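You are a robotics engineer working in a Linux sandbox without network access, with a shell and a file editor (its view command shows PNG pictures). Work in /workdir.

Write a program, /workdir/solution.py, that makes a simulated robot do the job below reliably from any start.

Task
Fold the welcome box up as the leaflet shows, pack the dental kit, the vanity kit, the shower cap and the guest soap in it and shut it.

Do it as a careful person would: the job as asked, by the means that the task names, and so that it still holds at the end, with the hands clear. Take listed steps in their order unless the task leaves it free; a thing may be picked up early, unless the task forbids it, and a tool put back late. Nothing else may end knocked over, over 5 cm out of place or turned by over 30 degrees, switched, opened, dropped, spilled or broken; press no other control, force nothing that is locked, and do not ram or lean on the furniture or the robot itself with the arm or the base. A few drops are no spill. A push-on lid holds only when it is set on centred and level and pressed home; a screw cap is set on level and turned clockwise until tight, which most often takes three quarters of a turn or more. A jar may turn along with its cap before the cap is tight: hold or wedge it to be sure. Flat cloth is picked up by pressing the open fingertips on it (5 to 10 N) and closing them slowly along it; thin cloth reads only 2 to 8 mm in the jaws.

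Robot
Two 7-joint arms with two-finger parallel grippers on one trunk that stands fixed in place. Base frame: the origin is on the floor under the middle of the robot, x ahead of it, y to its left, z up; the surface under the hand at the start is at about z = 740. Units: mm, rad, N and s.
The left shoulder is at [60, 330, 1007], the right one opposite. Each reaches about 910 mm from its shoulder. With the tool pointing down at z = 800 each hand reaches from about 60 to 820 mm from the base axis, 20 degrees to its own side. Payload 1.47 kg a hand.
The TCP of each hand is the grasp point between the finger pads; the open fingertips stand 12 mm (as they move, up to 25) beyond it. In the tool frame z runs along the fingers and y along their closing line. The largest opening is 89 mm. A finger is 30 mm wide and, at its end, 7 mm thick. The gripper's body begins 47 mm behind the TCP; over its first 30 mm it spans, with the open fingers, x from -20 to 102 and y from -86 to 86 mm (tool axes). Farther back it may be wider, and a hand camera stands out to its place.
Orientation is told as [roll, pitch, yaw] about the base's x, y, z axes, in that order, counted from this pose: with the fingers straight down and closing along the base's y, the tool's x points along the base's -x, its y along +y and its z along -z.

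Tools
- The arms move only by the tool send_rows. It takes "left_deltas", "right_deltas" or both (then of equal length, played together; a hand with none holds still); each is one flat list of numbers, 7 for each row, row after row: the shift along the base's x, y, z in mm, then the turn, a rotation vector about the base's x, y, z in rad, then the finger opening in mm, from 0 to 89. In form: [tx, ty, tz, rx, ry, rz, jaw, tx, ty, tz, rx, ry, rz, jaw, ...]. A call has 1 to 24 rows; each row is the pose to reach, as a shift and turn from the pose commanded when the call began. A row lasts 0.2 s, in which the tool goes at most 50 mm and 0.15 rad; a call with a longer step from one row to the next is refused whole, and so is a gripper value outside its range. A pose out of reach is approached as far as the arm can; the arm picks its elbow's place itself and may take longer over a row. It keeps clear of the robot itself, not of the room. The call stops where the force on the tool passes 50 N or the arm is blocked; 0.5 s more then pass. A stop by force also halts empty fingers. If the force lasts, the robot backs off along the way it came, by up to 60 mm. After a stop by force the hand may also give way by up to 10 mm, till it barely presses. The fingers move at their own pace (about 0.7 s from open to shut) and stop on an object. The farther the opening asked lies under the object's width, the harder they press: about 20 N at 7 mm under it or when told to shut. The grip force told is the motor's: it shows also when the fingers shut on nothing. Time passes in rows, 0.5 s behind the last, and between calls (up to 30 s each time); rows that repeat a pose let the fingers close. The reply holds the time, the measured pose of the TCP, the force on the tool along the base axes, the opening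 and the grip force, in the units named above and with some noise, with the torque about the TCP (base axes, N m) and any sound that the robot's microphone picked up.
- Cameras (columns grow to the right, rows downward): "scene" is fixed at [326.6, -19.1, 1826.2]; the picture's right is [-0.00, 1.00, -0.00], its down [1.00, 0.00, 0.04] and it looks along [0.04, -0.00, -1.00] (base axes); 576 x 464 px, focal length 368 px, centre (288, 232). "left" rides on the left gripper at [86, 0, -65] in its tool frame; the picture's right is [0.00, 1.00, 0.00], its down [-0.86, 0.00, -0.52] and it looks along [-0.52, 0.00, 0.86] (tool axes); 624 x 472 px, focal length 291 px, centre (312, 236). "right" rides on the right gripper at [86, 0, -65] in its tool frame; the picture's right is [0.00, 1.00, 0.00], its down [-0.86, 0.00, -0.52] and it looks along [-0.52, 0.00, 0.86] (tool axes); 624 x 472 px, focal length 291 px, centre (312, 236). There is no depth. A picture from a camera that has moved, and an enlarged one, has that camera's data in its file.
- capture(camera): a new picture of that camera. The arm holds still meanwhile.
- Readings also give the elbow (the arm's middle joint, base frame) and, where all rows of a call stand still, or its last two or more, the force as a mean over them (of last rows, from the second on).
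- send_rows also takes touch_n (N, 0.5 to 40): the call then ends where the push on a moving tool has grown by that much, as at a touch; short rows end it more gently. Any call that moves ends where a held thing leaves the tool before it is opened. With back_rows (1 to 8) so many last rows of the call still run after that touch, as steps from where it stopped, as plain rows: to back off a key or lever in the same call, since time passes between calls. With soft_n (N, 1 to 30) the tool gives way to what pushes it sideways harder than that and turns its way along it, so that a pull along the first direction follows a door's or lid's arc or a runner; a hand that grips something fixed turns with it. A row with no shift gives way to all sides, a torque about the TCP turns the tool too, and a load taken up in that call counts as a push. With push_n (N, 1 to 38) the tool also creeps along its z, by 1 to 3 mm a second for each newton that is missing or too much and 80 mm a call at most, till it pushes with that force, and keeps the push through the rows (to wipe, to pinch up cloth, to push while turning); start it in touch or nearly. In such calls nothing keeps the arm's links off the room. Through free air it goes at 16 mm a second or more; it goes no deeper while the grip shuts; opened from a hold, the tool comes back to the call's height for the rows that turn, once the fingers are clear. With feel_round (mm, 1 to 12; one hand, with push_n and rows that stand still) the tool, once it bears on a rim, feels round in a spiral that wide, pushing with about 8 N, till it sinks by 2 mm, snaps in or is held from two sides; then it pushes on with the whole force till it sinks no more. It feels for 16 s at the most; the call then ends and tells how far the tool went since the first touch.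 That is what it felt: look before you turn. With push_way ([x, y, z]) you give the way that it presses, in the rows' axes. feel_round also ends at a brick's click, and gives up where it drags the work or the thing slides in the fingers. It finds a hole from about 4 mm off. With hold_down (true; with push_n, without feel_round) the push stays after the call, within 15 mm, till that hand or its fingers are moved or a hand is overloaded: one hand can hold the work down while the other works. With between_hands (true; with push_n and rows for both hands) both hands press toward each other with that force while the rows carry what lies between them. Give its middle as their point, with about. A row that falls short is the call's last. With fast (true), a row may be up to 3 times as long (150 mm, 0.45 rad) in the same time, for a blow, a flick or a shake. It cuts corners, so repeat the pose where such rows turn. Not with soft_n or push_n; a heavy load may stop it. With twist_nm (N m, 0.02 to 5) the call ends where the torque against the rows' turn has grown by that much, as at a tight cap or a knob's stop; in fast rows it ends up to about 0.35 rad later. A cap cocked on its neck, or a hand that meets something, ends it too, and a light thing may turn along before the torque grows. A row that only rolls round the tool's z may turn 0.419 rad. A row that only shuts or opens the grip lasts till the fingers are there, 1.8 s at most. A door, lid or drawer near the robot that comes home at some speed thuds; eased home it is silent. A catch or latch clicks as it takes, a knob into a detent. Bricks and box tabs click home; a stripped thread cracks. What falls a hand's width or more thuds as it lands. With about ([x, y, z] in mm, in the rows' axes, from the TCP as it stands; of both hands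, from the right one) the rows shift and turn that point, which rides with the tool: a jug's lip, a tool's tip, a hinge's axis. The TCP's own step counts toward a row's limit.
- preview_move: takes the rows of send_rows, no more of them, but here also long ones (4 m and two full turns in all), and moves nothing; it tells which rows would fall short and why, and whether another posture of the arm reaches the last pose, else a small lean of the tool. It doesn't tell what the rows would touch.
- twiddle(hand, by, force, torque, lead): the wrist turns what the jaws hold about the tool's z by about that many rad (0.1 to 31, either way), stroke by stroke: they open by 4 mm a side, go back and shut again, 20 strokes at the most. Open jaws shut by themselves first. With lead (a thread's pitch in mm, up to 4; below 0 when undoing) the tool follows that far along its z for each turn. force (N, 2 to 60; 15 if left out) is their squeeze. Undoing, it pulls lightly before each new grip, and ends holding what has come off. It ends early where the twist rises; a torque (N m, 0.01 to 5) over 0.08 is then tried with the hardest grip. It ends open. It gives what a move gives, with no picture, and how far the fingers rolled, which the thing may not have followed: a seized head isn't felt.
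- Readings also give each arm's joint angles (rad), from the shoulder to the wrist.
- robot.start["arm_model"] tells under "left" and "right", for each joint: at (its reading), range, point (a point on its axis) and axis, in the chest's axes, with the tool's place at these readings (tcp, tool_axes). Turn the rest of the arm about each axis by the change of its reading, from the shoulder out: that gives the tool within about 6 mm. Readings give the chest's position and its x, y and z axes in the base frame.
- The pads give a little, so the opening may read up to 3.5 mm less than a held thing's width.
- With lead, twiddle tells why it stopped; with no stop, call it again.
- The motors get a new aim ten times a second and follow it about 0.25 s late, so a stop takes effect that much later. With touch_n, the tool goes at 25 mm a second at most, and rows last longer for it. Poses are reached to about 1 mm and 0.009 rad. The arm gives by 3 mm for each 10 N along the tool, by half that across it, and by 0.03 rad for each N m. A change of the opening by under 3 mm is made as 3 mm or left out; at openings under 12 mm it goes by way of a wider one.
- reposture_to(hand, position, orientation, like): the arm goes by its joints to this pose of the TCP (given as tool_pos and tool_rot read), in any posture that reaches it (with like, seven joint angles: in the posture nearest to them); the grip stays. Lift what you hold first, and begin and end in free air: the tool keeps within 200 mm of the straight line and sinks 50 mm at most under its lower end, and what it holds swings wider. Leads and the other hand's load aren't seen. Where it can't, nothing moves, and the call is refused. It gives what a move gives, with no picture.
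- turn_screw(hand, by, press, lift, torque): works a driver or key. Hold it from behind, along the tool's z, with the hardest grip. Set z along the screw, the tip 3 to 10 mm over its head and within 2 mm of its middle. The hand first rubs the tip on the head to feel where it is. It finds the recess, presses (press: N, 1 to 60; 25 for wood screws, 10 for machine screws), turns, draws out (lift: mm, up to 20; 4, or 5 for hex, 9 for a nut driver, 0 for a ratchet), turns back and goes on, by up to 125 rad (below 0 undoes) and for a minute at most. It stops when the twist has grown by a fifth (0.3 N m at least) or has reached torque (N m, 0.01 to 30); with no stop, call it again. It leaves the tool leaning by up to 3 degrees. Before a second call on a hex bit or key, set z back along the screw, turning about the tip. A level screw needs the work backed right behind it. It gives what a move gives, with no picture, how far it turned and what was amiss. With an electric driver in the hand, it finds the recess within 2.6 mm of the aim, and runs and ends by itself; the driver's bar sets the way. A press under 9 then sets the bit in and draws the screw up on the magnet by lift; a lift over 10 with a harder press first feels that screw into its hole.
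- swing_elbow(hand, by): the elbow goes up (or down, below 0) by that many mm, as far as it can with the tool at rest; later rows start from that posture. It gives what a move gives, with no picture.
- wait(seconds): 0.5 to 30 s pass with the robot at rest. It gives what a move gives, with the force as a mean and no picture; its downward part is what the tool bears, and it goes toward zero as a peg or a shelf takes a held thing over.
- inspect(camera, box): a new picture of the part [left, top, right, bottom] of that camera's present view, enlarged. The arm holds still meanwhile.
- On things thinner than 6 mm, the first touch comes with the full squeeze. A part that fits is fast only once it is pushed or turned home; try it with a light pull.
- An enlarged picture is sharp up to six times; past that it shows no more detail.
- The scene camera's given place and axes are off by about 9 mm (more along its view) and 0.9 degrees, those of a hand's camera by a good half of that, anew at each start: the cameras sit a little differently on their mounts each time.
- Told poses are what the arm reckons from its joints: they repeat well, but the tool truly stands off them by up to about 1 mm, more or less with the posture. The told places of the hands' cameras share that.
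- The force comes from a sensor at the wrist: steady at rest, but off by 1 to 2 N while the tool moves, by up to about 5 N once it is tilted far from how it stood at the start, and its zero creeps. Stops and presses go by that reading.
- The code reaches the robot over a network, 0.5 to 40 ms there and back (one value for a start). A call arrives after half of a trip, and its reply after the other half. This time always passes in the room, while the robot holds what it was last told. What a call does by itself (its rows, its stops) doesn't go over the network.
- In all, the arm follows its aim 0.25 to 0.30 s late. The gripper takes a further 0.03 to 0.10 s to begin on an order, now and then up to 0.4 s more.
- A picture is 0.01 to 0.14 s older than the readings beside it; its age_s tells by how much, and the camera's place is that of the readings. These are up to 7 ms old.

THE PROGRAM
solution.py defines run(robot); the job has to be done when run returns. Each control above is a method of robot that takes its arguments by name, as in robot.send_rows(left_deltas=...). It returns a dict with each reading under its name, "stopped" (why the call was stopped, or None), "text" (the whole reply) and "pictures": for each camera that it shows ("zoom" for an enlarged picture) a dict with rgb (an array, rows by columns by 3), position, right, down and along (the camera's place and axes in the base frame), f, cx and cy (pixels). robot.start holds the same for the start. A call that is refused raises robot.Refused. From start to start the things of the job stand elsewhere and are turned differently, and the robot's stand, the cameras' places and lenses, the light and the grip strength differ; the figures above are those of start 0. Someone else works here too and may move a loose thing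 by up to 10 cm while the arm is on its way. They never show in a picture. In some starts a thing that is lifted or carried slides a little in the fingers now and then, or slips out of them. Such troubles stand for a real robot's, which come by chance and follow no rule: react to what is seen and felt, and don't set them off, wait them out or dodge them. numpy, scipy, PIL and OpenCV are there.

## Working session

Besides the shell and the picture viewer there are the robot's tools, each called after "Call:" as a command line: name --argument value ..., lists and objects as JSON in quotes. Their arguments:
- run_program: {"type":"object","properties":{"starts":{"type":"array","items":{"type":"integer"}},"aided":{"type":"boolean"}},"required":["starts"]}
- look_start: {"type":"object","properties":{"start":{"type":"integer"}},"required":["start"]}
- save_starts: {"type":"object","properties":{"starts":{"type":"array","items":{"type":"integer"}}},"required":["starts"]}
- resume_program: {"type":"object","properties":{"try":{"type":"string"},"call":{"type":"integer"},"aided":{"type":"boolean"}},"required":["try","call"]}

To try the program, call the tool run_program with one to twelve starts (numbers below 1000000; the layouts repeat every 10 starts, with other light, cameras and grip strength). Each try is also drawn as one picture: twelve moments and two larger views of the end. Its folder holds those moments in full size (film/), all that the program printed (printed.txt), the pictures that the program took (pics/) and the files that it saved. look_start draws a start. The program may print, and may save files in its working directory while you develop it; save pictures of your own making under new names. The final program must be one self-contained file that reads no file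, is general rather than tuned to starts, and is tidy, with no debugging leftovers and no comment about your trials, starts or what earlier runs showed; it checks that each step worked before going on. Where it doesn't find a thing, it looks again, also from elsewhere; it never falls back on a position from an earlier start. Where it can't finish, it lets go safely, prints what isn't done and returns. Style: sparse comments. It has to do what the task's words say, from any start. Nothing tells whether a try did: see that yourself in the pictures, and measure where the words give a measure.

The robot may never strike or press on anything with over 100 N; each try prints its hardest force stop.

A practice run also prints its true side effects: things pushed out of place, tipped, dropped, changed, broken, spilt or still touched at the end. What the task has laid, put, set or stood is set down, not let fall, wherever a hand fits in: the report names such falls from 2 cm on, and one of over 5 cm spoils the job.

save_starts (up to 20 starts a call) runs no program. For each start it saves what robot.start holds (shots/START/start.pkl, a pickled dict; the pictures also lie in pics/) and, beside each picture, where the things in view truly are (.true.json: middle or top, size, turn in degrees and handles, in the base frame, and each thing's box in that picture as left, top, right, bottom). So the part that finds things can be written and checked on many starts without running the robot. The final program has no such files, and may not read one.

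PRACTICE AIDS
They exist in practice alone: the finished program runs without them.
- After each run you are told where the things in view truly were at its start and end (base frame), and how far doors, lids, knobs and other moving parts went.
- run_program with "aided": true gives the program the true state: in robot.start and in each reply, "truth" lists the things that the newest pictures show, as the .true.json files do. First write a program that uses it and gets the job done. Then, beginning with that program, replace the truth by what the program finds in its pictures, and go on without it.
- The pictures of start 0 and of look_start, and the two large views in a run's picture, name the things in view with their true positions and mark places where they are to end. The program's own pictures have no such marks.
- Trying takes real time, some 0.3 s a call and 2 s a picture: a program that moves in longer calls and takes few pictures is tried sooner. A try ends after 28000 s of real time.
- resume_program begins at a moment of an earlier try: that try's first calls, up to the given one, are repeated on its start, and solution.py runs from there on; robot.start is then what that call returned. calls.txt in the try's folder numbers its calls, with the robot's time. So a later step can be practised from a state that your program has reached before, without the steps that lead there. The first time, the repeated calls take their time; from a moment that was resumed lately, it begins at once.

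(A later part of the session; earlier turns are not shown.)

```bash
cd /workdir && cat src/e_job.py
```

```text
# ---------------------------------------------------------------- the job

SIDES, EARS, WINGS = ([name for name in FLAT if name.endswith(kind)] for kind in ('side', 'ear', 'wing'))
PLACE = {'x': 30, 'y': 30, 'yaw': 10}
HAND_MOUNT = (5, 5, 10, 0.6, 0.6, 0.6, 0.5, 2)
SCENE_MOUNT = (10, 10, 15, 1, 1, 1, 0.5, 1)

# X, Y and height in the box; the front strip stays free for the flap
PACKING = {
    'dental kit': (0, 38, 2),
    'vanity kit': (32, -14, 2),
    'shower cap': (32, -14, 20),
    'guest soap': (-45, -14, 2),
}


def require(condition, problem):
    if not condition:
        raise Trouble(problem)


def hand_for(y):
    return LEFT if y > 0 else RIGHT


def around(place, reach):
    return place['x'] - reach, place['x'] + reach, place['y'] - reach, place['y'] + reach


class Job:
    def __init__(self, robot):
        self.arms = Arms(robot)
        self.eyes = Eyes(self.arms)
        self.box = {**FLAT, 'x': 550.0, 'y': 0.0, 'yaw': 0.0}
        self.edge, self.edge_slope = None, 0.0
        self.items, self.homes, self.held = {}, {}, {}
        self.holder = None

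    @property
    def B(self):
        return frame_of(self.box)

    # ------------------------------------------------------------ looking

    def lookout(self, hand):
        x = np.clip(self.box['x'] + 30, 420, 560)
        return BENCH.aim(hand, (250, x, 210), roll=90, lean=20, jaw=89)

    def stand_back(self, *hands):
        for hand in hands:
            if hand == self.holder:
                self.holder = None
                self.arms.lift(hand)
        self.arms.travel({hand: self.lookout(hand) for hand in hands})
        for hand in hands:
            self.arms.unwind(hand)

    def look_from(self, hand, pose, height=860):
        try:
            self.arms.travel({hand: pose}, height)
        except Trouble:
            pass  # a picture from short of the aim serves as well
        return self.eyes.capture(hand)

    def survey(self):
        """Find the blank and the table's edge, and calibrate the cameras on the blank's outline."""
        arms, eyes = self.arms, self.eyes
        aside = {hand: upright(hand, (400, -s * 480, 1040), -155) for hand, s in SIGN.items()}
        arms.travel(aside)
        scene = eyes.capture('scene')
        self.box = search_box(scene, self.box, range(0, 360, 5))
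        close = eyes.close_up(self.box)
        self.box, share = fit_box([close], self.box, PLACE)
        require(share > 0.3, 'the blank was not found')

        x, y, _ = self.B.point(0, 50, 0)
        views, edge_views = [], [scene]
        for hand, s in SIGN.items():
            out = np.clip(-s * y, -20, 200)
            for ahead, sideways, height, roll in ((min(x - 40, 580), out + 60, 970, -180),
                                                  (min(x + 20, 560), out + 120, 980, 0),
                                                  (430, 280, 1000, 0),
                                                  (min(x, 580), out + 190, 950, 90)):
                views.append(self.look_from(hand, upright(hand, (ahead, -s * sideways, height), roll)))
                edge_views += views[-1:] * (roll >= 0)
            self.stand_back(hand)

        box, _ = fit_box(views, self.box, PLACE, reaches=(30, 20, 12))
        mounts = {(hand, i): spread for hand in SIGN for i, spread in enumerate(HAND_MOUNT)}
        state, share = fit_box(views, {**box, **eyes.mounts}, {**PLACE, **mounts}, reaches=(20, 14, 8, 5, 3, 2.5))
        require(share > 0.8, "the hand cameras' pictures of the blank disagree")
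        mounts = {('scene', i): spread for i, spread in enumerate(SCENE_MOUNT)}
        state, share = fit_box([close], state, mounts, reaches=(40, 25, 14, 8, 5, 3, 2.5))
        require(share > 0.7, 'the blank moved during the survey')
        eyes.mounts.update({key: state[key] for key in eyes.mounts})
        self.box = {key: state[key] for key in self.box}

        self.edge, self.edge_slope, clarity = find_edge(edge_views, self.box)
        require(clarity > 0.25, "the table's edge was not found")
        for name in ITEMS:
            found = (find_item(view, name, self.table()) for view in [scene] + views)
            self.items[name] = next(filter(None, found), None)

    def table(self):
        return self.edge, self.edge + 490, -580, 580

    def observe(self, *hands, folds=()):
        """Update the box's place and folds; the named folds are searched over their whole range."""
        views = [self.eyes.close_up(self.box)] + [self.eyes.capture(hand) for hand in hands]
        free = {**PLACE, **{name: 5 if self.box[name] > 12 else 1.5 for name in FLAT}}
        wide = (25, 14, 8, 5, 3, 2.5)
        box, share = fit_box(views, self.box, free, reaches=wide)
        if share < 0.6:
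            start = search_box(self.eyes.capture('scene'), self.box, self.box['yaw'] + np.arange(-45, 46, 5))
            views[0] = self.eyes.close_up(start)
            box, share = max((box, share), fit_box(views, start, free, reaches=wide), key=lambda fit: fit[1])
        box = {**self.box, **{key: box[key] for key in PLACE}}
        for name in folds:
            expected = self.box[name]
            box[name] = min([expected, *range(0, 121, 10)],
                            key=lambda a: mismatch(views, {**box, name: a}) + 4 * abs(a - expected))
        box, share = fit_box(views, box, {**free, **{name: 8 for name in folds}})
        require(share > 0.4, 'the box was not found')
        self.box.update({key: box[key] for key in (*PLACE, *folds)})
        return box

    def approach(self, hand, pose):
        """Go to a pose above the box, and make sure from there that the box has not been moved."""
        before = dict(self.box)
        self.arms.travel({hand: pose}, 850)
        self.observe(OTHER[hand])
        require(is_near(self.B, frame_of(before), 6, 3), 'the box has been moved')
        self.box = before

    # ------------------------------------------------------------ items

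    def locate(self, name):
        """Where an item lies; a lost one is looked for from the scene camera and then from both hands."""
        if not self.items[name]:
            self.stand_back(LEFT, RIGHT)
            self.items[name] = find_item(self.eyes.capture('scene'), name, self.table())
        for hand, s in SIGN.items():
            if not self.items[name]:
                views = (self.look_from(hand, upright(hand, (x, -s * y, 1000), 90))
                         for x, y in ((420, 400), (640, 400), (640, 160), (420, 160), (470, 20)))
                self.items[name] = next(filter(None, (find_item(view, name, self.table()) for view in views)), None)
                self.stand_back(hand)
        require(self.items[name], f'the {name} was not found')
        return self.items[name]

    def in_box(self, item, margin=0):
        X, Y, _ = self.B.local(vec(item['x'], item['y'], TABLE))
        return abs(X) < 96 + margin and abs(Y) < 70 + margin

    def examine(self, hand, name):
        """Look at an item from above, and from two more places unless it plainly lies flat on the table."""
        arms, item = self.arms, self.items[name]
        near = self.in_box(item, 60)
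        above = item_grip(hand, name, {**item, 'z': 100 if near else 60}, 90 if near else 25)
        arms.travel({hand: moved(above, jaw=89)})
        views = [self.eyes.capture(hand)]
        seen = find_item(views[0], name, around(item, 120))
        if near or not seen or seen['share'] < 0.9:
            for side in (-50, 50):
                views.append(self.look_from(hand, moved(above, above[1] @ vec(0, side, -15), 89), height=0))
            seen = find_tumbled(views, name, around(item, 120))
        self.items[name] = seen
        return seen and np.hypot(seen['x'] - item['x'], seen['y'] - item['y']) < 25

    def take(self, hand, name, attempt):
        """Close the hand on an item; later attempts open it less and shift it along the item."""
        arms, item = self.arms, self.items[name]
        grip = item_grip(hand, name, item, split_turn(hand, arms.goal[hand][1])[1])
        inside, width = self.in_box(item), grip[2] + 5
        shift = off_the_wall(self.B, name, item) + (0, 0, 0, 15, -15)[attempt % 5] * grip[1][:, 0]
        grip = moved(grip, shift + 3 * inside * UP)
        opening = width + (9 if inside else 24 if attempt < 2 else 12)
        arms.go(hand, moved(grip, 55 * UP, opening), least=2)
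        blocked = arms.go(hand, moved(grip, jaw=opening), step=5, touch_n=4)
        if not blocked and abs(arms.grip(hand, grip[2]) - width + 1) < 3.5:
            self.held[hand] = name
            return True
        arms.grip(hand, opening)
        arms.lift(hand, 60)
        return False

    def lay_flat(self, hand, name):
        """Take an item that is held askew back to its place on the table, and let it settle there."""
        P, Q, jaw = self.arms.goal[hand]
        item, home = self.items[name], self.homes[name]
        normal = item_frame(name, item).R[:, 2]
        turn = unit(np.cross(normal * np.copysign(1, normal[2]), UP)) * min(item_tilt(name, item), 40)
        over = vec(home['x'], home['y'], P[2] + 70)
        self.carry(hand, (P + 70 * UP, Q, jaw), (over, Q, jaw), (over, rot(turn) @ Q, jaw))
        self.draw_back(hand)

    def pick(self, name):
        """Take an item across its width, lying level in the hand; returns that hand."""
        failures = 0
        for _ in range(10):
            hand = hand_for(self.locate(name)['y'])
            if not self.examine(hand, name):
                continue
            item = self.items[name]
            if not self.in_box(item, 60):
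                self.homes[name] = item
            if not self.take(hand, name, failures):
                failures += 1
            elif item_tilt(name, item) > 10:
                self.lay_flat(hand, name)
            else:
                return hand
        raise Trouble(f'the {name} could not be picked up')

    def offset_in_hand(self, hand, name):
        """How far the held item has slid from where it was taken."""
        P, Q = self.arms.pose(hand)
        view = self.eyes.capture(hand)
        held = {'x': P[0], 'y': P[1], 'z': P[2] - TABLE - 8 - tip_length(ITEMS[name][1]),
                'yaw': np.degrees(np.arctan2(Q[1, 0], Q[0, 0]))}
        seen, share = fit_item([view], name, held, {'x': 8, 'y': 8, 'z': 3}, (14, 8, 5, 3))
        shift = vec(*[seen[key] - held[key] for key in 'xyz'])
        return Q[:, 0] * (shift @ Q[:, 0]) + UP * shift[2] if share > 0.5 else np.zeros(3)

    def holds(self, hand):
        return self.arms.width(hand) > self.arms.goal[hand][2] + 0.5

    def carry(self, hand, *poses, **options):
        self.arms.go(hand, *poses, **{'step': 35, **options}, carrying=True)
        require(self.holds(hand), f'the {self.held[hand]} slipped out')

    def set_down(self, hand, name, place):
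        """Carry the held item at its present height to place, and lower it until it rests."""
        arms = self.arms
        P, Q, _ = arms.goal[hand]
        goal = item_grip(hand, name, place, split_turn(hand, Q)[1])
        height = (P[2] - goal[0][2]) * UP
        self.carry(hand, moved(goal, height))
        offset = self.offset_in_hand(hand, name)
        goal = moved(goal, -offset * (1, 1, 0))
        self.carry(hand, moved(goal, height), moved(goal, (9 - min(offset[2], 0)) * UP), step=25)
        self.carry(hand, moved(goal, -5 * UP), step=1.5, touch_n=2.5)
        arms.grip(hand, ITEMS[name][1] + 7)
        del self.held[hand]
        arms.go(hand, moved(goal, height, arms.goal[hand][2]))
        self.items[name] = place

    def clear_way(self):
        """Set aside the items that lie where the blank or the hands will pass."""
        grid = table_grid(100, 1000, -650, 650, 5)[..., :2]
        first = OTHER[hand_for(self.box['y'])]
        path = [self.B]
        for goal in (side_station(first, self.edge), side_station(OTHER[first], self.edge), front_station(self.edge)):
            while not is_near(path[-1], goal, 1, 1):
                path += slide_path(path[-1], next_stage(path[-1], goal, self.edge))

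        def cells(points):
            return (points[:, :2] - grid[0, 0])[:, ::-1] / 5

        def distance_to(outlines):
            return 5 * cv2.distanceTransform(1 - fill(grid.shape[:2], map(cells, outlines)), cv2.DIST_L2, 5)

        def rim(name, item):
            top = item_faces(name, item, True)
            return rim_weights(top, 10)[0] @ top[0]

        def nearest(distance, points):
            return sample(distance, cells(points)[:, None]).min()

        swept = distance_to([B.world(panel[3]) for B in path for panel in PANELS.values()])
        for name in sorted(ITEMS, key=lambda name: -abs(self.locate(name)['y'])):
            item = self.items[name]
            points = rim(name, item)
            if nearest(swept, points) > 25:
                continue
            others = distance_to([item_faces(n, self.items[n], True)[0] for n in ITEMS if n != name])
            spots = []
            for shift in table_grid(-300, 300, -400, 400, 10, 0).reshape(-1, 3):
                p = points + shift
                if (self.edge + 25 < p[:, 0].min() and p[:, 0].max() < self.edge + 440 and np.abs(p[:, 1]).max() < 500
                        and nearest(swept, p) > 40 and nearest(others, p) > 40):
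                    spots.append(shift)
            require(spots, f'there is no room to set the {name} aside')
            shift = min(spots, key=np.linalg.norm)
            hand = self.pick(name)
            self.carry(hand, moved(self.arms.goal[hand], 28 * UP))
            self.set_down(hand, name, {**item, 'x': item['x'] + shift[0], 'y': item['y'] + shift[1], 'z': 0})
            self.stand_back(hand)

    def pack(self, name):
        arms = self.arms
        X, Y, Z = PACKING[name]
        hand = self.pick(name)

        def over(X, height):
            x, y, _ = self.B.point(X, Y, 0)
            return {'x': x, 'y': y, 'z': height, 'yaw': self.box['yaw']}

        here, beside = arms.goal[hand], item_grip(hand, name, over(SIGN[hand] * 200, 28), 90)
        if abs(self.B.local(here[0])[0]) > 170:
            self.carry(hand, moved(here, 28 * UP), beside)
        else:
            self.carry(hand, moved(here, 72 * UP), moved(beside, 44 * UP), beside)
        self.observe(OTHER[hand])
        self.carry(hand, item_grip(hand, name, over(SIGN[hand] * 200, 70), 90))
        place = over(X, Z)
        self.set_down(hand, name, place)

        arms.go(hand, moved(arms.goal[hand], 30 * UP, 89))
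        seen = self.items[name] = find_item(self.eyes.capture(hand), name, around(place, 60), Z)
        self.stand_back(hand)
        require(seen and seen['share'] > 0.5 and self.in_box(seen), f'the {name} does not lie in the box')
        X, Y, _ = self.B.local(item_faces(name, seen, True)[0]).T
        require(np.abs(X).max() < 87 and -50 < Y.min(), f'the {name} lies in the way of the lid')

    # ------------------------------------------------------------ holding the blank
< truncated lines 318-414 >
...lf.observe(LEFT, RIGHT, folds=EARS)
        require(min(self.box[name] for name in EARS) >= 55, 'an ear is not folded in')

    def fold_ear(self, hand, end):
        arms, B, e = self.arms, self.B, 1 if end == 'back' else -1
        arms.travel({hand: ear_push(B, hand, e, 0, 48, gap=16)}, 840)
        arms.go(hand, *[ear_push(B, hand, e, a, 48) for a in range(0, 46, 15)],
                *[ear_push(B, hand, e, a) for a in np.linspace(60, 162, 8)])
        arms.wait(3)
        arms.go(hand, *[ear_push(B, hand, e, a) for a in (144, 126, 108, 90)],
                ear_push(B, hand, e, 80, gap=6), ear_push(B, hand, e, 80, gap=6, Z=70))
        self.box[f'{hand} {end} ear'] = 88

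    def hold_side(self):
        """The left hand holds its side wall upright, as a stop for the front wall."""
        arms, B = self.arms, self.B
        self.approach(LEFT, B.aim(LEFT, (101, 25, 66), pitch=-12, jaw=44))
        arms.go(LEFT, B.aim(LEFT, (101, 15, 13), pitch=-12, jaw=44),
                moved(B.aim(LEFT, (96, 15, 10), lean=-1.5, pitch=-12), jaw=30))
        require(0.8 < arms.grip(LEFT, 0) < 3.5, 'the side wall was not gripped')
        arms.bear_down(LEFT, 12)
        self.box['left side'] = 90

    def raise_front(self):
        """Bring the front wall upright, with the inner wall lying level over the ears."""
        arms, B = self.arms, self.B
        if self.box['top'] > 30:
            stages = [B.aim(RIGHT, (26, -72 - r * cos(a), r * sin(a)), roll=90, pitch=50, jaw=70, offset=(0, 35))
                      for a, r in ((35, 55), (50, 42), (70, 42), (90, 42))]
            arms.travel({RIGHT: stages[0]})
            arms.go(RIGHT, *stages[1:], front_roll(B, 0, 31, 20, 42), least=2)
            return
        arms.travel({RIGHT: front_tip(B, -193, 15)}, 840)
        require(not arms.go(RIGHT, front_tip(B, -189, -14), front_tip(B, -175, -14), touch_n=6),
                'the finger did not get under the inner wall')
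        arms.go(RIGHT, *[front_tip(B, -61.5 - 107 * cos(a), 107 * sin(a) - 14) for a in range(0, 51, 10)],
                *[front_tip(B, -69.5 - r * cos(a) - sin(a), 1 + r * sin(a) - cos(a))
                  for a, r in ((60, 88), (70, 86), (80, 84), (90, 84))])
        self.box['front'] = 47
        arms.go(RIGHT, front_roll(B, -70, 30, 26, 20), front_roll(B, -50, 30, 22, 42),
                *[front_roll(B, a, 31, 20, 42) for a in (-30, -15, 0)], least=2)
        self.box.update(top=55, inner=25)

    def squeeze_front(self):
        """The tabs drag on the floor; rocking the shut hand lifts them over it."""
        arms = self.arms
        for pitch, jaw in [(0, 8), (0, 2)] + [(7, 2), (-1, 2)] * 5:
            gap = min(arms.width(RIGHT), 14)
            pose = front_tip(self.B, gap - 71.5, 10 + gap * sin(pitch), pitch, gap, back=0)
            arms.go(RIGHT, moved(pose, jaw=jaw), least=4)
            if pitch <= 0 and jaw == 2 and arms.width(RIGHT) < 8:
                self.box.update({'front': 90, 'top': 85, 'inner': 95, 'right side': 90})
                return

    def fold_front(self):
        """Raise the front wall, roll the inner wall over the ears and squeeze it home."""
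        arms = self.arms
        if self.box['front'] > 78:
            return
        if not is_near(self.B, front_station(self.edge), 18, 10):
            self.slide_to(RIGHT, front_station(self.edge))
            self.stand_back(RIGHT)
            self.observe(LEFT, RIGHT)
        self.hold_side()
        self.observe(RIGHT)
        B = self.B
        self.raise_front()
        for stage in ((15, 32, 18), (30, 33, 14), (45, 35, 8), (60, 36, 3)):
            arms.go(RIGHT, front_roll(B, *stage), least=2)
        for Z, jaw in ((17, 25), (10, 21)):
            arms.go(RIGHT, front_tip(B, jaw - 71.5, Z, 0, jaw, back=0), least=2)
        self.squeeze_front()
        arms.go(RIGHT, moved(front_tip(B, -63.5, 12, 0, 8, back=0), jaw=25), least=3)
        arms.lift(RIGHT)
        arms.grip(LEFT, 30)
        arms.lift(LEFT, 75)
        self.stand_back(LEFT, RIGHT)
        self.observe(LEFT, RIGHT, folds=['front'])
        require(self.box['front'] > 78, 'the front wall did not stay folded')

    def grip_front(self, grip):
        """The left hand takes the front wall and slides the box to where the lid is within reach."""
        arms, B, goal = self.arms, self.B, lid_station(self.edge)
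        self.approach(LEFT, grip(B, 50, 32))
        arms.go(LEFT, grip(B, 0, 32), moved(grip(B), jaw=32))
        require(4.5 < arms.grip(LEFT, 0) < 9, 'the front wall was not gripped')
        arms.go(LEFT, grip(goal), step=10, least=3, carrying=True)
        self.box.update(x=goal.origin[0], y=goal.origin[1], yaw=goal.yaw)

    def lock_tabs(self):
        """Press the front wall's top until both tabs have clicked into the floor."""
        arms, B = self.arms, self.B
        for X, force in ((10, 25), (52, 36), (-52, 36)):
            self.approach(RIGHT, B.aim(RIGHT, (X, -67.5, 62), roll=90))
            require(arms.go(RIGHT, B.aim(RIGHT, (X, -67.5, 48), roll=90), step=2, touch_n=3),
                    "the front wall's top was not felt")
            arms.bear_down(RIGHT, 10, keep=False)
            arms.bear_down(RIGHT, force, keep=False)
            arms.lift(RIGHT, 30)
            if arms.clicks >= 2:
                break
        self.stand_back(RIGHT)
        self.box.update(top=90, inner=90)
        self.observe(LEFT, RIGHT)
        if arms.clicks < 2:
            self.grip_front(wall_grip)  # the pinch brings the tabs over their slots for the next try
            raise Trouble('the tabs did not click')

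    def lift_lid(self):
        """Tip the tray to get a hand around the right wing, and set it back with the lid half raised."""
        arms, B = self.arms, self.B

        def tipped(a):
            return B.hinged((0, -70.5, 0), (a, 0, 0))

        arms.go(LEFT, *[wall_grip(tipped(a)) for a in range(5, 26, 5)], carrying=True)
        L = tipped(25).lid(0)
        arms.go(RIGHT, lid_grip(L, RIGHT, 182, 60), lid_grip(L, RIGHT, 107, 60), moved(lid_grip(L, RIGHT, 107), jaw=60))
        require(0.8 < arms.grip(RIGHT, 0) < 3.5, 'the wing was not gripped')
        shares = np.arange(1, 7) / 6
        arms.move({LEFT: [wall_grip(tipped(25 * (1 - t))) for t in shares],
                   RIGHT: [lid_grip(tipped(25 * (1 - t)).lid(45 * t), RIGHT, 107) for t in shares]}, carrying=True)

    def raise_lid(self):
        """Ends with the lid upright in the right hand."""
        self.grip_front(wall_grip)
        arms, B, rest = self.arms, self.B, self.box['back']
        if rest < 20:
            self.lift_lid()
            arms.go(RIGHT, *[lid_grip(B.lid(a), RIGHT, 107) for a in np.linspace(52, 90, 6)], carrying=True)
            arms.grip(RIGHT, 14)
            arms.go(RIGHT, moved(lid_grip(B.lid(90), RIGHT, 64.5), jaw=14))
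            require(0.8 < arms.grip(RIGHT, 0) < 3.5, 'the lid was not gripped')
        else:
            L = B.lid(rest)
            arms.go(RIGHT, lid_grip(L, RIGHT, 182, 50), lid_grip(L, RIGHT, 64.5, 50))
            require(0.8 < arms.grip(RIGHT, 0) < 12, 'the lid was not gripped')
            arms.go(RIGHT, *[lid_grip(B.lid(a), RIGHT, 64.5) for a in np.linspace(rest, 90, 8)], carrying=True)
        arms.grip(LEFT, 30)
        arms.lift(LEFT)

    def fold_flap(self, L):
        """The flap is bent only lightly: its spring is what keeps the box shut."""
        self.arms.go(LEFT, flap_push(L, 60, 95, 30), flap_push(L, 0, 70, 12), flap_push(L, 0, gap=12),
                     *[flap_push(L, a) for a in (0, 15, 30, 45, 60, 75, 90, 100, 112)])
        self.arms.go(LEFT, flap_push(L, 90), flap_push(L, 70, gap=40))

    def fold_wings(self, L):
        """Each wing is bent while the other hand pinches the lid; a long pinch would overfold the left one."""
        arms = self.arms

        def approach(hand):
            return wing_push(L, hand, 0, 90, gap=12), wing_push(L, hand, 0, 32, gap=12)

        def bend(hand, jaw):
            return ([wing_push(L, hand, a) for a in (0, 34, 68, 101, 135)]
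                    + [wing_hold(L, hand, 34, 52), wing_hold(L, hand, jaw)])

        arms.go(LEFT, (L.point(-200, 130, 110), *arms.goal[LEFT][1:]), *approach(LEFT), *bend(LEFT, 22))
        require(arms.width(LEFT) < 25, 'the left wing was not folded')
        arms.grip(RIGHT, 40)
        arms.go(RIGHT, lid_grip(L, RIGHT, 182, 40), *approach(RIGHT))
        arms.move({LEFT: [lid_grip(L, LEFT, 44)] * 9 + [wing_hold(L, LEFT, 22)],
                   RIGHT: [approach(RIGHT)[1], *bend(RIGHT, 18)]})
        require(arms.width(RIGHT) < 21, 'the right wing was not folded')
        arms.wait(6)

    def lid_is_folded(self):
        return self.box['back'] > 20 and self.box['flap'] > 30 and min(self.box[name] for name in WINGS) > 84

    def fold_lid(self):
        if self.lid_is_folded():
            return
        self.raise_lid()
        arms, B = self.arms, self.B
        self.box['back'] = 36
        if self.box['flap'] <= 30:
            self.fold_flap(B.lid(90))
            self.box['flap'] = 54
        self.fold_wings(B.lid(90))
        self.box.update(dict.fromkeys(WINGS, 93))
        arms.move({hand: [wing_hold(B.lid(a), hand, arms.goal[hand][2]) for a in (80, 70, 60, 50, 42)]
                   + [wing_hold(B.lid(42), hand, jaw, 54) for jaw in (30, 40, 50, 60)]
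                   + [wing_hold(B.lid(42), hand, 60, 170)] for hand in SIGN})
        self.stand_back(LEFT, RIGHT)
        self.observe(LEFT, RIGHT, folds=['back', 'flap', *WINGS])
        require(self.lid_is_folded(), 'a fold of the lid did not hold')

    # ------------------------------------------------------------ shutting

    def bring_lid_over(self):
        """The right hand brings the lid over; the left one holds the box, then backs its back wall."""
        self.grip_front(corner_grip)
        arms, B, rest = self.arms, self.B, min(self.box['back'], 70)
        start = under_lid(B, rest - 7)
        arms.go(RIGHT, moved(start, B.way(110, 0, 60)), moved(start, B.way(90, 0, 0)), start,
                *[under_lid(B, a) for a in np.linspace(rest + 3, 80, 5)])
        stages = [lid_cradle(B, *stage) for stage in ((82, 10), (86, 25), (90, 40), (98, 55), (108, 67))]
        arms.go(RIGHT, *stages)
        arms.grip(LEFT, 18)
        arms.go(LEFT, corner_grip(B, 0, 18), corner_grip(B, 45, 18), B.aim(LEFT, (180, -85, 100), 90, 25, jaw=18),
                back_stop(B, 180, 110, 100), back_stop(B, 10, 110, 60), back_stop(B, 10, 100, 32),
                back_stop(B, 10, 80, 32))
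        arms.go(LEFT, back_stop(B, 10, 70.5, 32), least=3)
        if arms.go(RIGHT, *[lid_cradle(B, a, 78) for a in (117, 127, 137, 145, 152)], touch_n=12):
            arms.go(LEFT, back_stop(B, 10, 110, 32), back_stop(B, 180, 110, 100))
            arms.go(RIGHT, *stages[::-1])
            raise Trouble('the wings did not go into the box')

    def tuck_flap(self):
        arms, B = self.arms, self.B
        for stage in ((154, 92), (156, 110), (160, 112), (164, 112, 22)):
            arms.go(RIGHT, lid_cradle(B, *stage), least=2)
        arms.go(RIGHT, *[lid_cradle(B, a, flap, 22) for a, flap in ((165, 80), (166, 50), (168, 30))])
        self.box.update(back=88, lid=88, flap=88)
        free = moved(arms.goal[RIGHT], 25 * UP)
        arms.go(RIGHT, free, moved(free, B.way(100, 0, 0)), least=2)
        arms.go(LEFT, back_stop(B, 10, 85, 32), back_stop(B, 10, 85, 110))

    def shut(self):
        self.observe(LEFT, RIGHT)
        if self.box['back'] + self.box['lid'] < 160:
            self.bring_lid_over()
            self.tuck_flap()
        arms, B = self.arms, self.B
        arms.travel({LEFT: B.aim(LEFT, (10, -30, 75), roll=90, lean=10)}, 875)
        arms.go(LEFT, B.aim(LEFT, (10, -30, 53), roll=90, lean=10), step=4, touch_n=8)
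        arms.wait(3)
        arms.go(LEFT, moved(arms.goal[LEFT], 17 * UP), least=4)
        self.stand_back(LEFT, RIGHT)
        self.observe(LEFT, RIGHT, folds=['back', 'lid', 'flap'])
        require(self.box['back'] + self.box['lid'] > 175 and self.box['flap'] > 70, 'the lid did not stay shut')

    # ------------------------------------------------------------ the whole

    def draw_back(self, hand):
        """Put down what the hand holds, open it and withdraw it along the fingers."""
        arms = self.arms
        arms.sync(hand)
        P, Q, _ = arms.goal[hand]
        if hand in self.held:
            self.items[self.held.pop(hand)] = {'x': P[0], 'y': P[1], 'z': 0, 'yaw': Frame(P, Q).yaw}
            if self.holds(hand):
                arms.go(hand, moved(arms.goal[hand], (TABLE + 25 - P[2]) * UP), step=4, touch_n=2.5)
        if P[2] < TABLE + 200:
            arms.grip(hand, min(arms.width(hand) + 16, 89))
            arms.go(hand, moved(arms.goal[hand], -80 * Q[:, 2]))
            arms.sync(hand)
        self.stand_back(hand)

    def swing_back(self, hand):
        require(self.arms.pose(hand)[0][2] > TABLE + 100, 'it is too low to swing away')
        self.arms.swing_to(hand, self.lookout(hand))

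    def let_go(self):
        """Get both hands clear; one may have to wait for the other, or be at the end of a joint."""
        self.holder = None
        busy = [RIGHT, LEFT]
        for way in (self.draw_back, self.draw_back, self.stand_back, self.swing_back):
            for hand in busy[:]:
                try:
                    way(hand)
                    busy.remove(hand)
                except Trouble as trouble:
                    print(f'Drawing back the {hand} hand: {trouble}.')
        return not busy

    def steps(self):
        """Label, action, and the folds to look at afresh before it is tried again."""
        return [
            ('survey the table', self.survey, None),
            ('make room', self.clear_way, []),
            ('fold up the sides', self.fold_sides, SIDES),
            ('fold in the ears', self.fold_ears, EARS),
            ('fold the front wall', self.fold_front, ['front']),
            ('lock its tabs', self.lock_tabs, []),
            ('fold the back wall, wings and flap', self.fold_lid, ['back', 'flap', *WINGS]),
            *[(f'pack the {name}', lambda name=name: self.pack(name), []) for name in ITEMS],
            ('shut the box', self.shut, ['back', 'lid', 'flap']),
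        ]

    def attempt(self, label, action, folds, tries=4):
        for i in range(tries):
            try:
                if i and folds is not None:
                    self.observe(LEFT, RIGHT, folds=folds)
                action()
                return True
            except Trouble as trouble:
                print(f'Trying to {label}: {trouble}.')
                if not self.let_go():
                    break
        return False


def run(robot):
    job = Job(robot)
    steps = job.steps()
    for i, step in enumerate(steps):
        if not job.attempt(*step):
            print('Not done: ' + '; '.join(label for label, _, _ in steps[i:]) + '.')
            return
    print('The box is folded, packed and shut.')
```

```bash
cd /workdir && sed -n 316,418p src/e_job.py; cat src/d_poses.py
```

```text
    # ------------------------------------------------------------ holding the blank

    def press(self, hand, pose):
        arms = self.arms
        if self.holder:
            self.stand_back(self.holder)
        arms.travel({hand: moved(pose, 8 * UP)})
        touched = arms.go(hand, moved(pose, -7 * UP), touch_n=3)
        require(touched and abs(arms.pose(hand)[0][2] - pose[0][2]) < 5, "the box's floor was not felt")
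        arms.bear_down(hand, 15)
        self.holder = hand

    def drag(self, hand, path):
        arms, B = self.arms, self.B
        P, Q, jaw = arms.goal[hand]
        rows = [(F.world(B.local(P)), F.R @ B.R.T @ Q, jaw) for F in path]
        onward = unit(rows[-1][0] - ([(P,)] + rows)[-2][0])
        rows += [moved(rows[-1], 2 * onward), rows[-1]]
        end = ''
        while rows and not end:
            sunk = arms.goal[hand][0][2] - P[2]
            end = arms.send({hand: [moved(row, sunk * UP) for row in rows[:24]]},
                            push_n=15, push_way=[0, 0, -1], hold_down=True)
            rows = rows[24:]
        now = arms.goal[hand]
        turn = np.degrees(rotvec(now[1] @ Q.T)[2])
        x, y, _ = now[0] + rot((0, 0, turn)) @ (B.origin - P)
        self.box.update(x=x, y=y, yaw=B.yaw + turn)
        if end:
            self.stand_back(hand)

    def slide_to(self, hand, goal):
        """Slide the blank by its floor, and keep it held down there."""
        arms = self.arms
        for _ in range(14):
            B = self.B
            stage = next_stage(B, goal, self.edge)
            hold = floor_hold(B, hand)
            if not all(-190 < split_turn(hand, floor_hold(F, hand)[1])[1] < 132 for F in [B] + slide_path(B, stage)):
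                hold = floor_hold(B, hand, roll=-90)
            P, Q, _ = arms.goal[hand]
            if (self.holder != hand or np.linalg.norm(P - hold[0]) > 18
                    or np.linalg.norm(rotvec(Q @ hold[1].T)) > 0.4):
                self.press(hand, hold)
            elif is_near(B, goal, 5, 3):
                return
            else:
                self.drag(hand, slide_path(B, stage))
            expected = self.B.origin
            self.observe(OTHER[hand])
            if np.linalg.norm(self.B.origin - expected) > 35:
                self.stand_back(hand)
                self.clear_way()
        raise Trouble('the blank could not be slid into place')

    # ------------------------------------------------------------ folding

    def fold_sides(self):
        first = OTHER[hand_for(self.box['y'])]
        for hand in (first, OTHER[first]):
            if self.box[f'{hand} side'] < 65:
                self.fold_side(hand)

    def fold_side(self, hand):
        """Get a finger under the side where it overhangs the table, and overbend it."""
        arms, name = self.arms, f'{hand} side'
        self.slide_to(OTHER[hand], side_station(hand, self.edge))
        B = self.B
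        x, y, _ = B.point(SIGN[hand] * 136, -47, 0)
        Y = -62 + min(0, self.edge + self.edge_slope * y - 7 - x) / B.way(0, 1, 0)[0]
        Y += 20 * sin(side_pitch(B))
        overbend = np.linspace(75, 141 + side_pitch(B) / 4, 8)
        arms.travel({hand: side_tip(B, hand, 162, Y, 15)}, 820)
        require(not arms.go(hand, side_tip(B, hand, 157, Y, -18), touch_n=6), f'the finger did not get under the {name}')
        arms.go(hand, side_tip(B, hand, 146, Y, -18), *[side_push(B, hand, a, Y) for a in range(10, 71, 10)],
                *[side_push(B, hand, a, y) for a, y in zip(overbend, [Y / 2, -20] + [0] * 6)])
        arms.wait(8)
        arms.go(hand, *[side_push(B, hand, a) for a in (124, 107, 90)],
                side_tip(B, hand, 115, 0, 45), side_tip(B, hand, 125, 0, 70))
        self.stand_back(hand)
        self.box[name] = 82
        self.observe(hand, folds=[name])
        require(self.box[name] >= 65, f'the {name} does not stand')

    def fold_ears(self):
        holder = self.holder or RIGHT
        self.slide_to(holder, front_station(self.edge))
        for hand in (OTHER[holder], holder):
            ends = [end for end in ('front', 'back') if self.box[f'{hand} {end} ear'] < 55]
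            if ends:
                if self.holder != OTHER[hand]:
                    self.press(OTHER[hand], floor_hold(self.B, OTHER[hand], jaw=60, lean=11))
                    self.observe(hand)
                for end in ends:
                    self.fold_ear(hand, end)
                self.stand_back(hand)
        self.stand_back(self.holder)
        self.observe(LEFT, RIGHT, folds=EARS)
        require(min(self.box[name] for name in EARS) >= 55, 'an ear is not folded in')

    def fold_ear(self, hand, end):
        arms, B, e = self.arms, self.B, 1 if end == 'back' else -1

# ---------------------------------------------------------------- hand poses

BASE_FRONT = 185
FINGERTIP = np.array([(x, s * y, z) for x in (-15, 15) for s in (-1, 1) for y, z in ((7, 0), (12, -9))], float)


def floor_hold(B, hand, roll=90, jaw=89, lean=8):
    return B.aim(hand, (48, 0, 2), roll=roll, lean=lean, jaw=jaw)


def side_station(hand, edge):
    """Where a side wall overhangs the table's edge while the blank clears the robot's base."""
    outline = np.vstack([panel[3] for panel in PANELS.values()])
    for turn in range(14, 90, 2):
        B = Frame.on_table(edge - 14 + 136 * sin(turn) + 47 * cos(turn), 60 * SIGN[hand], -90 - SIGN[hand] * turn)
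        if B.world(outline)[:, 0].min() > BASE_FRONT:
            break
    return B


def front_station(edge):
    return Frame.on_table(np.clip(497, edge + 110, edge + 150), 0, -90)


def lid_station(edge):
    """Where both arms reach all round the box."""
    return Frame.on_table(np.clip(460, edge + 84, edge + 165), 0, -90)


def is_near(A, B, distance, angle):
    return np.linalg.norm(A.origin - B.origin) < distance and abs(wrap(A.yaw - B.yaw)) < angle


def next_stage(B, goal, edge):
    """The next place on the way to goal: long turns are made in the middle of the table."""
    turn = wrap(goal.yaw - B.yaw)
    if abs(turn) < 85:
        return goal
    hub = vec(edge + 200, 0, TABLE)
    far = np.linalg.norm(B.point(0, 59, 0) - hub) > 50
    return Frame(hub, rot((0, 0, B.yaw + np.sign(turn) * (5 if far else 60)))).shifted(0, -59, 0)


def slide_path(start, goal):
    """The blank only turns while it slides, so a turn on the spot is made in small circles."""
    turn = wrap(goal.yaw - start.yaw)
    a, b = start.point(0, 59, 0), goal.point(0, 59, 0)
    distance = np.linalg.norm(goal.origin - start.origin)
    laps = np.ceil(abs(turn) / 18) if abs(turn) > 1.5 + 0.1 * distance else 0
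    n = int(max(8 * laps, distance / 18 + 1, abs(turn) / 3 + 1))
    return [Frame(a + (b - a) * t + 18 * vec(1 - cos(360 * laps * t), sin(360 * laps * t), 0),
                  rot((0, 0, start.yaw + turn * t))).shifted(0, -59, 0) for t in np.arange(1, n + 1) / n]


def side_pitch(B):
    """Keeps the wrist away from the arm's own base where the blank is turned far."""
    return min(14 - abs(wrap(B.yaw + 90)), 0)


def side_tip(B, hand, X, Y, Z, finger=-7):
    return B.aim(hand, (X, Y, Z), lean=30, pitch=side_pitch(B), offset=(0, finger))


def side_push(B, hand, angle, Y=0):
    if angle < 60:
        return side_tip(B, hand, 89.5 + 51 * cos(angle), Y, 51 * sin(angle) - 11.3)
    X, Z = 96 + 40 * cos(angle) + sin(angle), 1 + 40 * sin(angle) - cos(angle)
    return side_tip(B, hand, X, Y, Z, -7 if angle < 120 else 7)


def ear_push(B, hand, end, angle, radius=44, gap=0, Z=10):
    along, out = vec(-sin(angle), end * cos(angle), 0), vec(cos(angle), end * sin(angle), 0)
    p = vec(96, end * 67.5, Z) + radius * along + out * (1 + gap + 15 * abs(out[0]) + 8 * abs(out[1]))
    return B.aim(hand, p, roll=90, lean=12 * max(out[0], 0), pitch=-12 * out[1])


def front_tip(B, Y, Z, pitch=30, jaw=0, back=7):
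    """The right hand with its rear finger at (Y, Z)."""
    return B.aim(RIGHT, (26, Y, Z), roll=90, pitch=pitch, jaw=jaw, offset=(0, -jaw / 2 - back))


def front_roll(B, angle, radius, pitch, jaw=None):
    """The rear finger on the inner wall, which hangs angle below the level from the wall's top."""
    skin = 1 + 2.2 * max(sin(angle), 0)
    Y = -67.3 + radius * cos(angle) + skin * sin(angle)
    Z = 53.5 - radius * sin(angle) + skin * cos(angle)
    return front_tip(B, Y, Z, pitch, jaw or (Y + 72) / cos(pitch), back=7 * (angle < -pitch))


def wall_grip(B, up=0, jaw=0):
    return B.aim(LEFT, (30, -67.5, 15 + up), roll=90, jaw=jaw)


def corner_grip(B, up=0, jaw=0):
    """A hold on the front wall that leans out of the lid's way."""
    return B.aim(LEFT, (52 + up * sin(32), -67.5 - 0.3 * jaw, 30 + up * cos(32)), roll=90, lean=32, jaw=jaw)


def back_stop(B, X, Y, Z):
    return B.aim(LEFT, (X, Y + 9, Z), roll=90, lean=18, pitch=-14)


def lid_grip(L, hand, X, jaw=0, inward=0):
    return L.aim(hand, (X, 80, inward), lean=90, jaw=jaw)


def wing_push(L, hand, angle, radius=34, gap=0):
    X = 92.5 + radius * cos(angle) + (1 + gap) * sin(angle)
    Z = radius * sin(angle) - (1 + gap) * cos(angle) - np.interp(angle, [0, 25, 80, 100], [12, 7, 7, 0])
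    return lid_grip(L, hand, X, 50, Z - 25)


def wing_hold(L, hand, jaw, X=44):
    """One finger on the lid's outer face and one over the folded wing."""
    return lid_grip(L, hand, X, jaw, jaw / 2 - 2)


def flap_push(L, angle, radius=32, gap=0):
    Y = 132 + radius * cos(angle) + (1 + gap) * sin(angle)
    Z = radius * sin(angle) - (1 + gap) * cos(angle) - np.interp(angle, [0, 29, 80, 100], [12, 7, 7, -7])
    return L.aim(LEFT, (20, Y, Z), roll=90, pitch=-90)


def under_lid(B, opening):
    L, Q = B.lid(opening), B.aim(RIGHT, (0, 0, 0), lean=90)[1]
    out = L.way(0, 0, -1)
    return L.point(52, 112, -1) + out * np.max(-FINGERTIP @ Q.T @ out) - tip_length(0) * Q[:, 2], Q, 0


def lid_cradle(B, opening, flap, radius=26):
    """One finger on the lid's outer face and one on the flap's."""
    span = vec(28 + radius * cos(flap) + sin(flap), 1 + radius * sin(flap) - cos(flap))
    jaw = np.linalg.norm(span)
    F = B.lid(opening).shifted(0, 104, -1).tilted(-np.degrees(np.arctan2(*span)))
    return F.aim(RIGHT, (52, 15, jaw / 2), lean=90, jaw=jaw)


def item_grip(hand, name, item, near_roll=25):
    """The grip across the item's width, or its thickness if it is on edge, the way round nearer to near_roll."""
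    F = item_frame(name, item)
    across = 2 if abs(F.R[2, 1]) > 0.7 else 1
    yaw = np.degrees(np.arctan2(F.R[1, across], F.R[0, across])) - 90
    roll, width = near_roll + wrap(-SIGN[hand] * yaw - near_roll, 180), ITEMS[name][across]
    return upright(hand, F.origin + UP * (8 - ITEMS[name][2] / 2 + tip_length(width)), roll, width - 5)


def off_the_wall(B, name, item):
    """The shift along an item that keeps the fingers clear of the box's side wall."""
    F = item_frame(name, item)
    X, Y, Z = B.local(F.origin)
    gap = abs(X) - 96
    if abs(gap) > 19 or abs(Y) > 100 or Z > 58:
        return np.zeros(3)
    shift = B.way(np.sign(X) * (np.copysign(19, gap) - gap), 0, 0)
    along = F.R[:, 0] * np.sign(F.R[:, 0] @ shift)
    return shift + UP * along[2] * min(shift @ shift / max(along @ shift, 1e-6), ITEMS[name][0] / 2 - 12)
```

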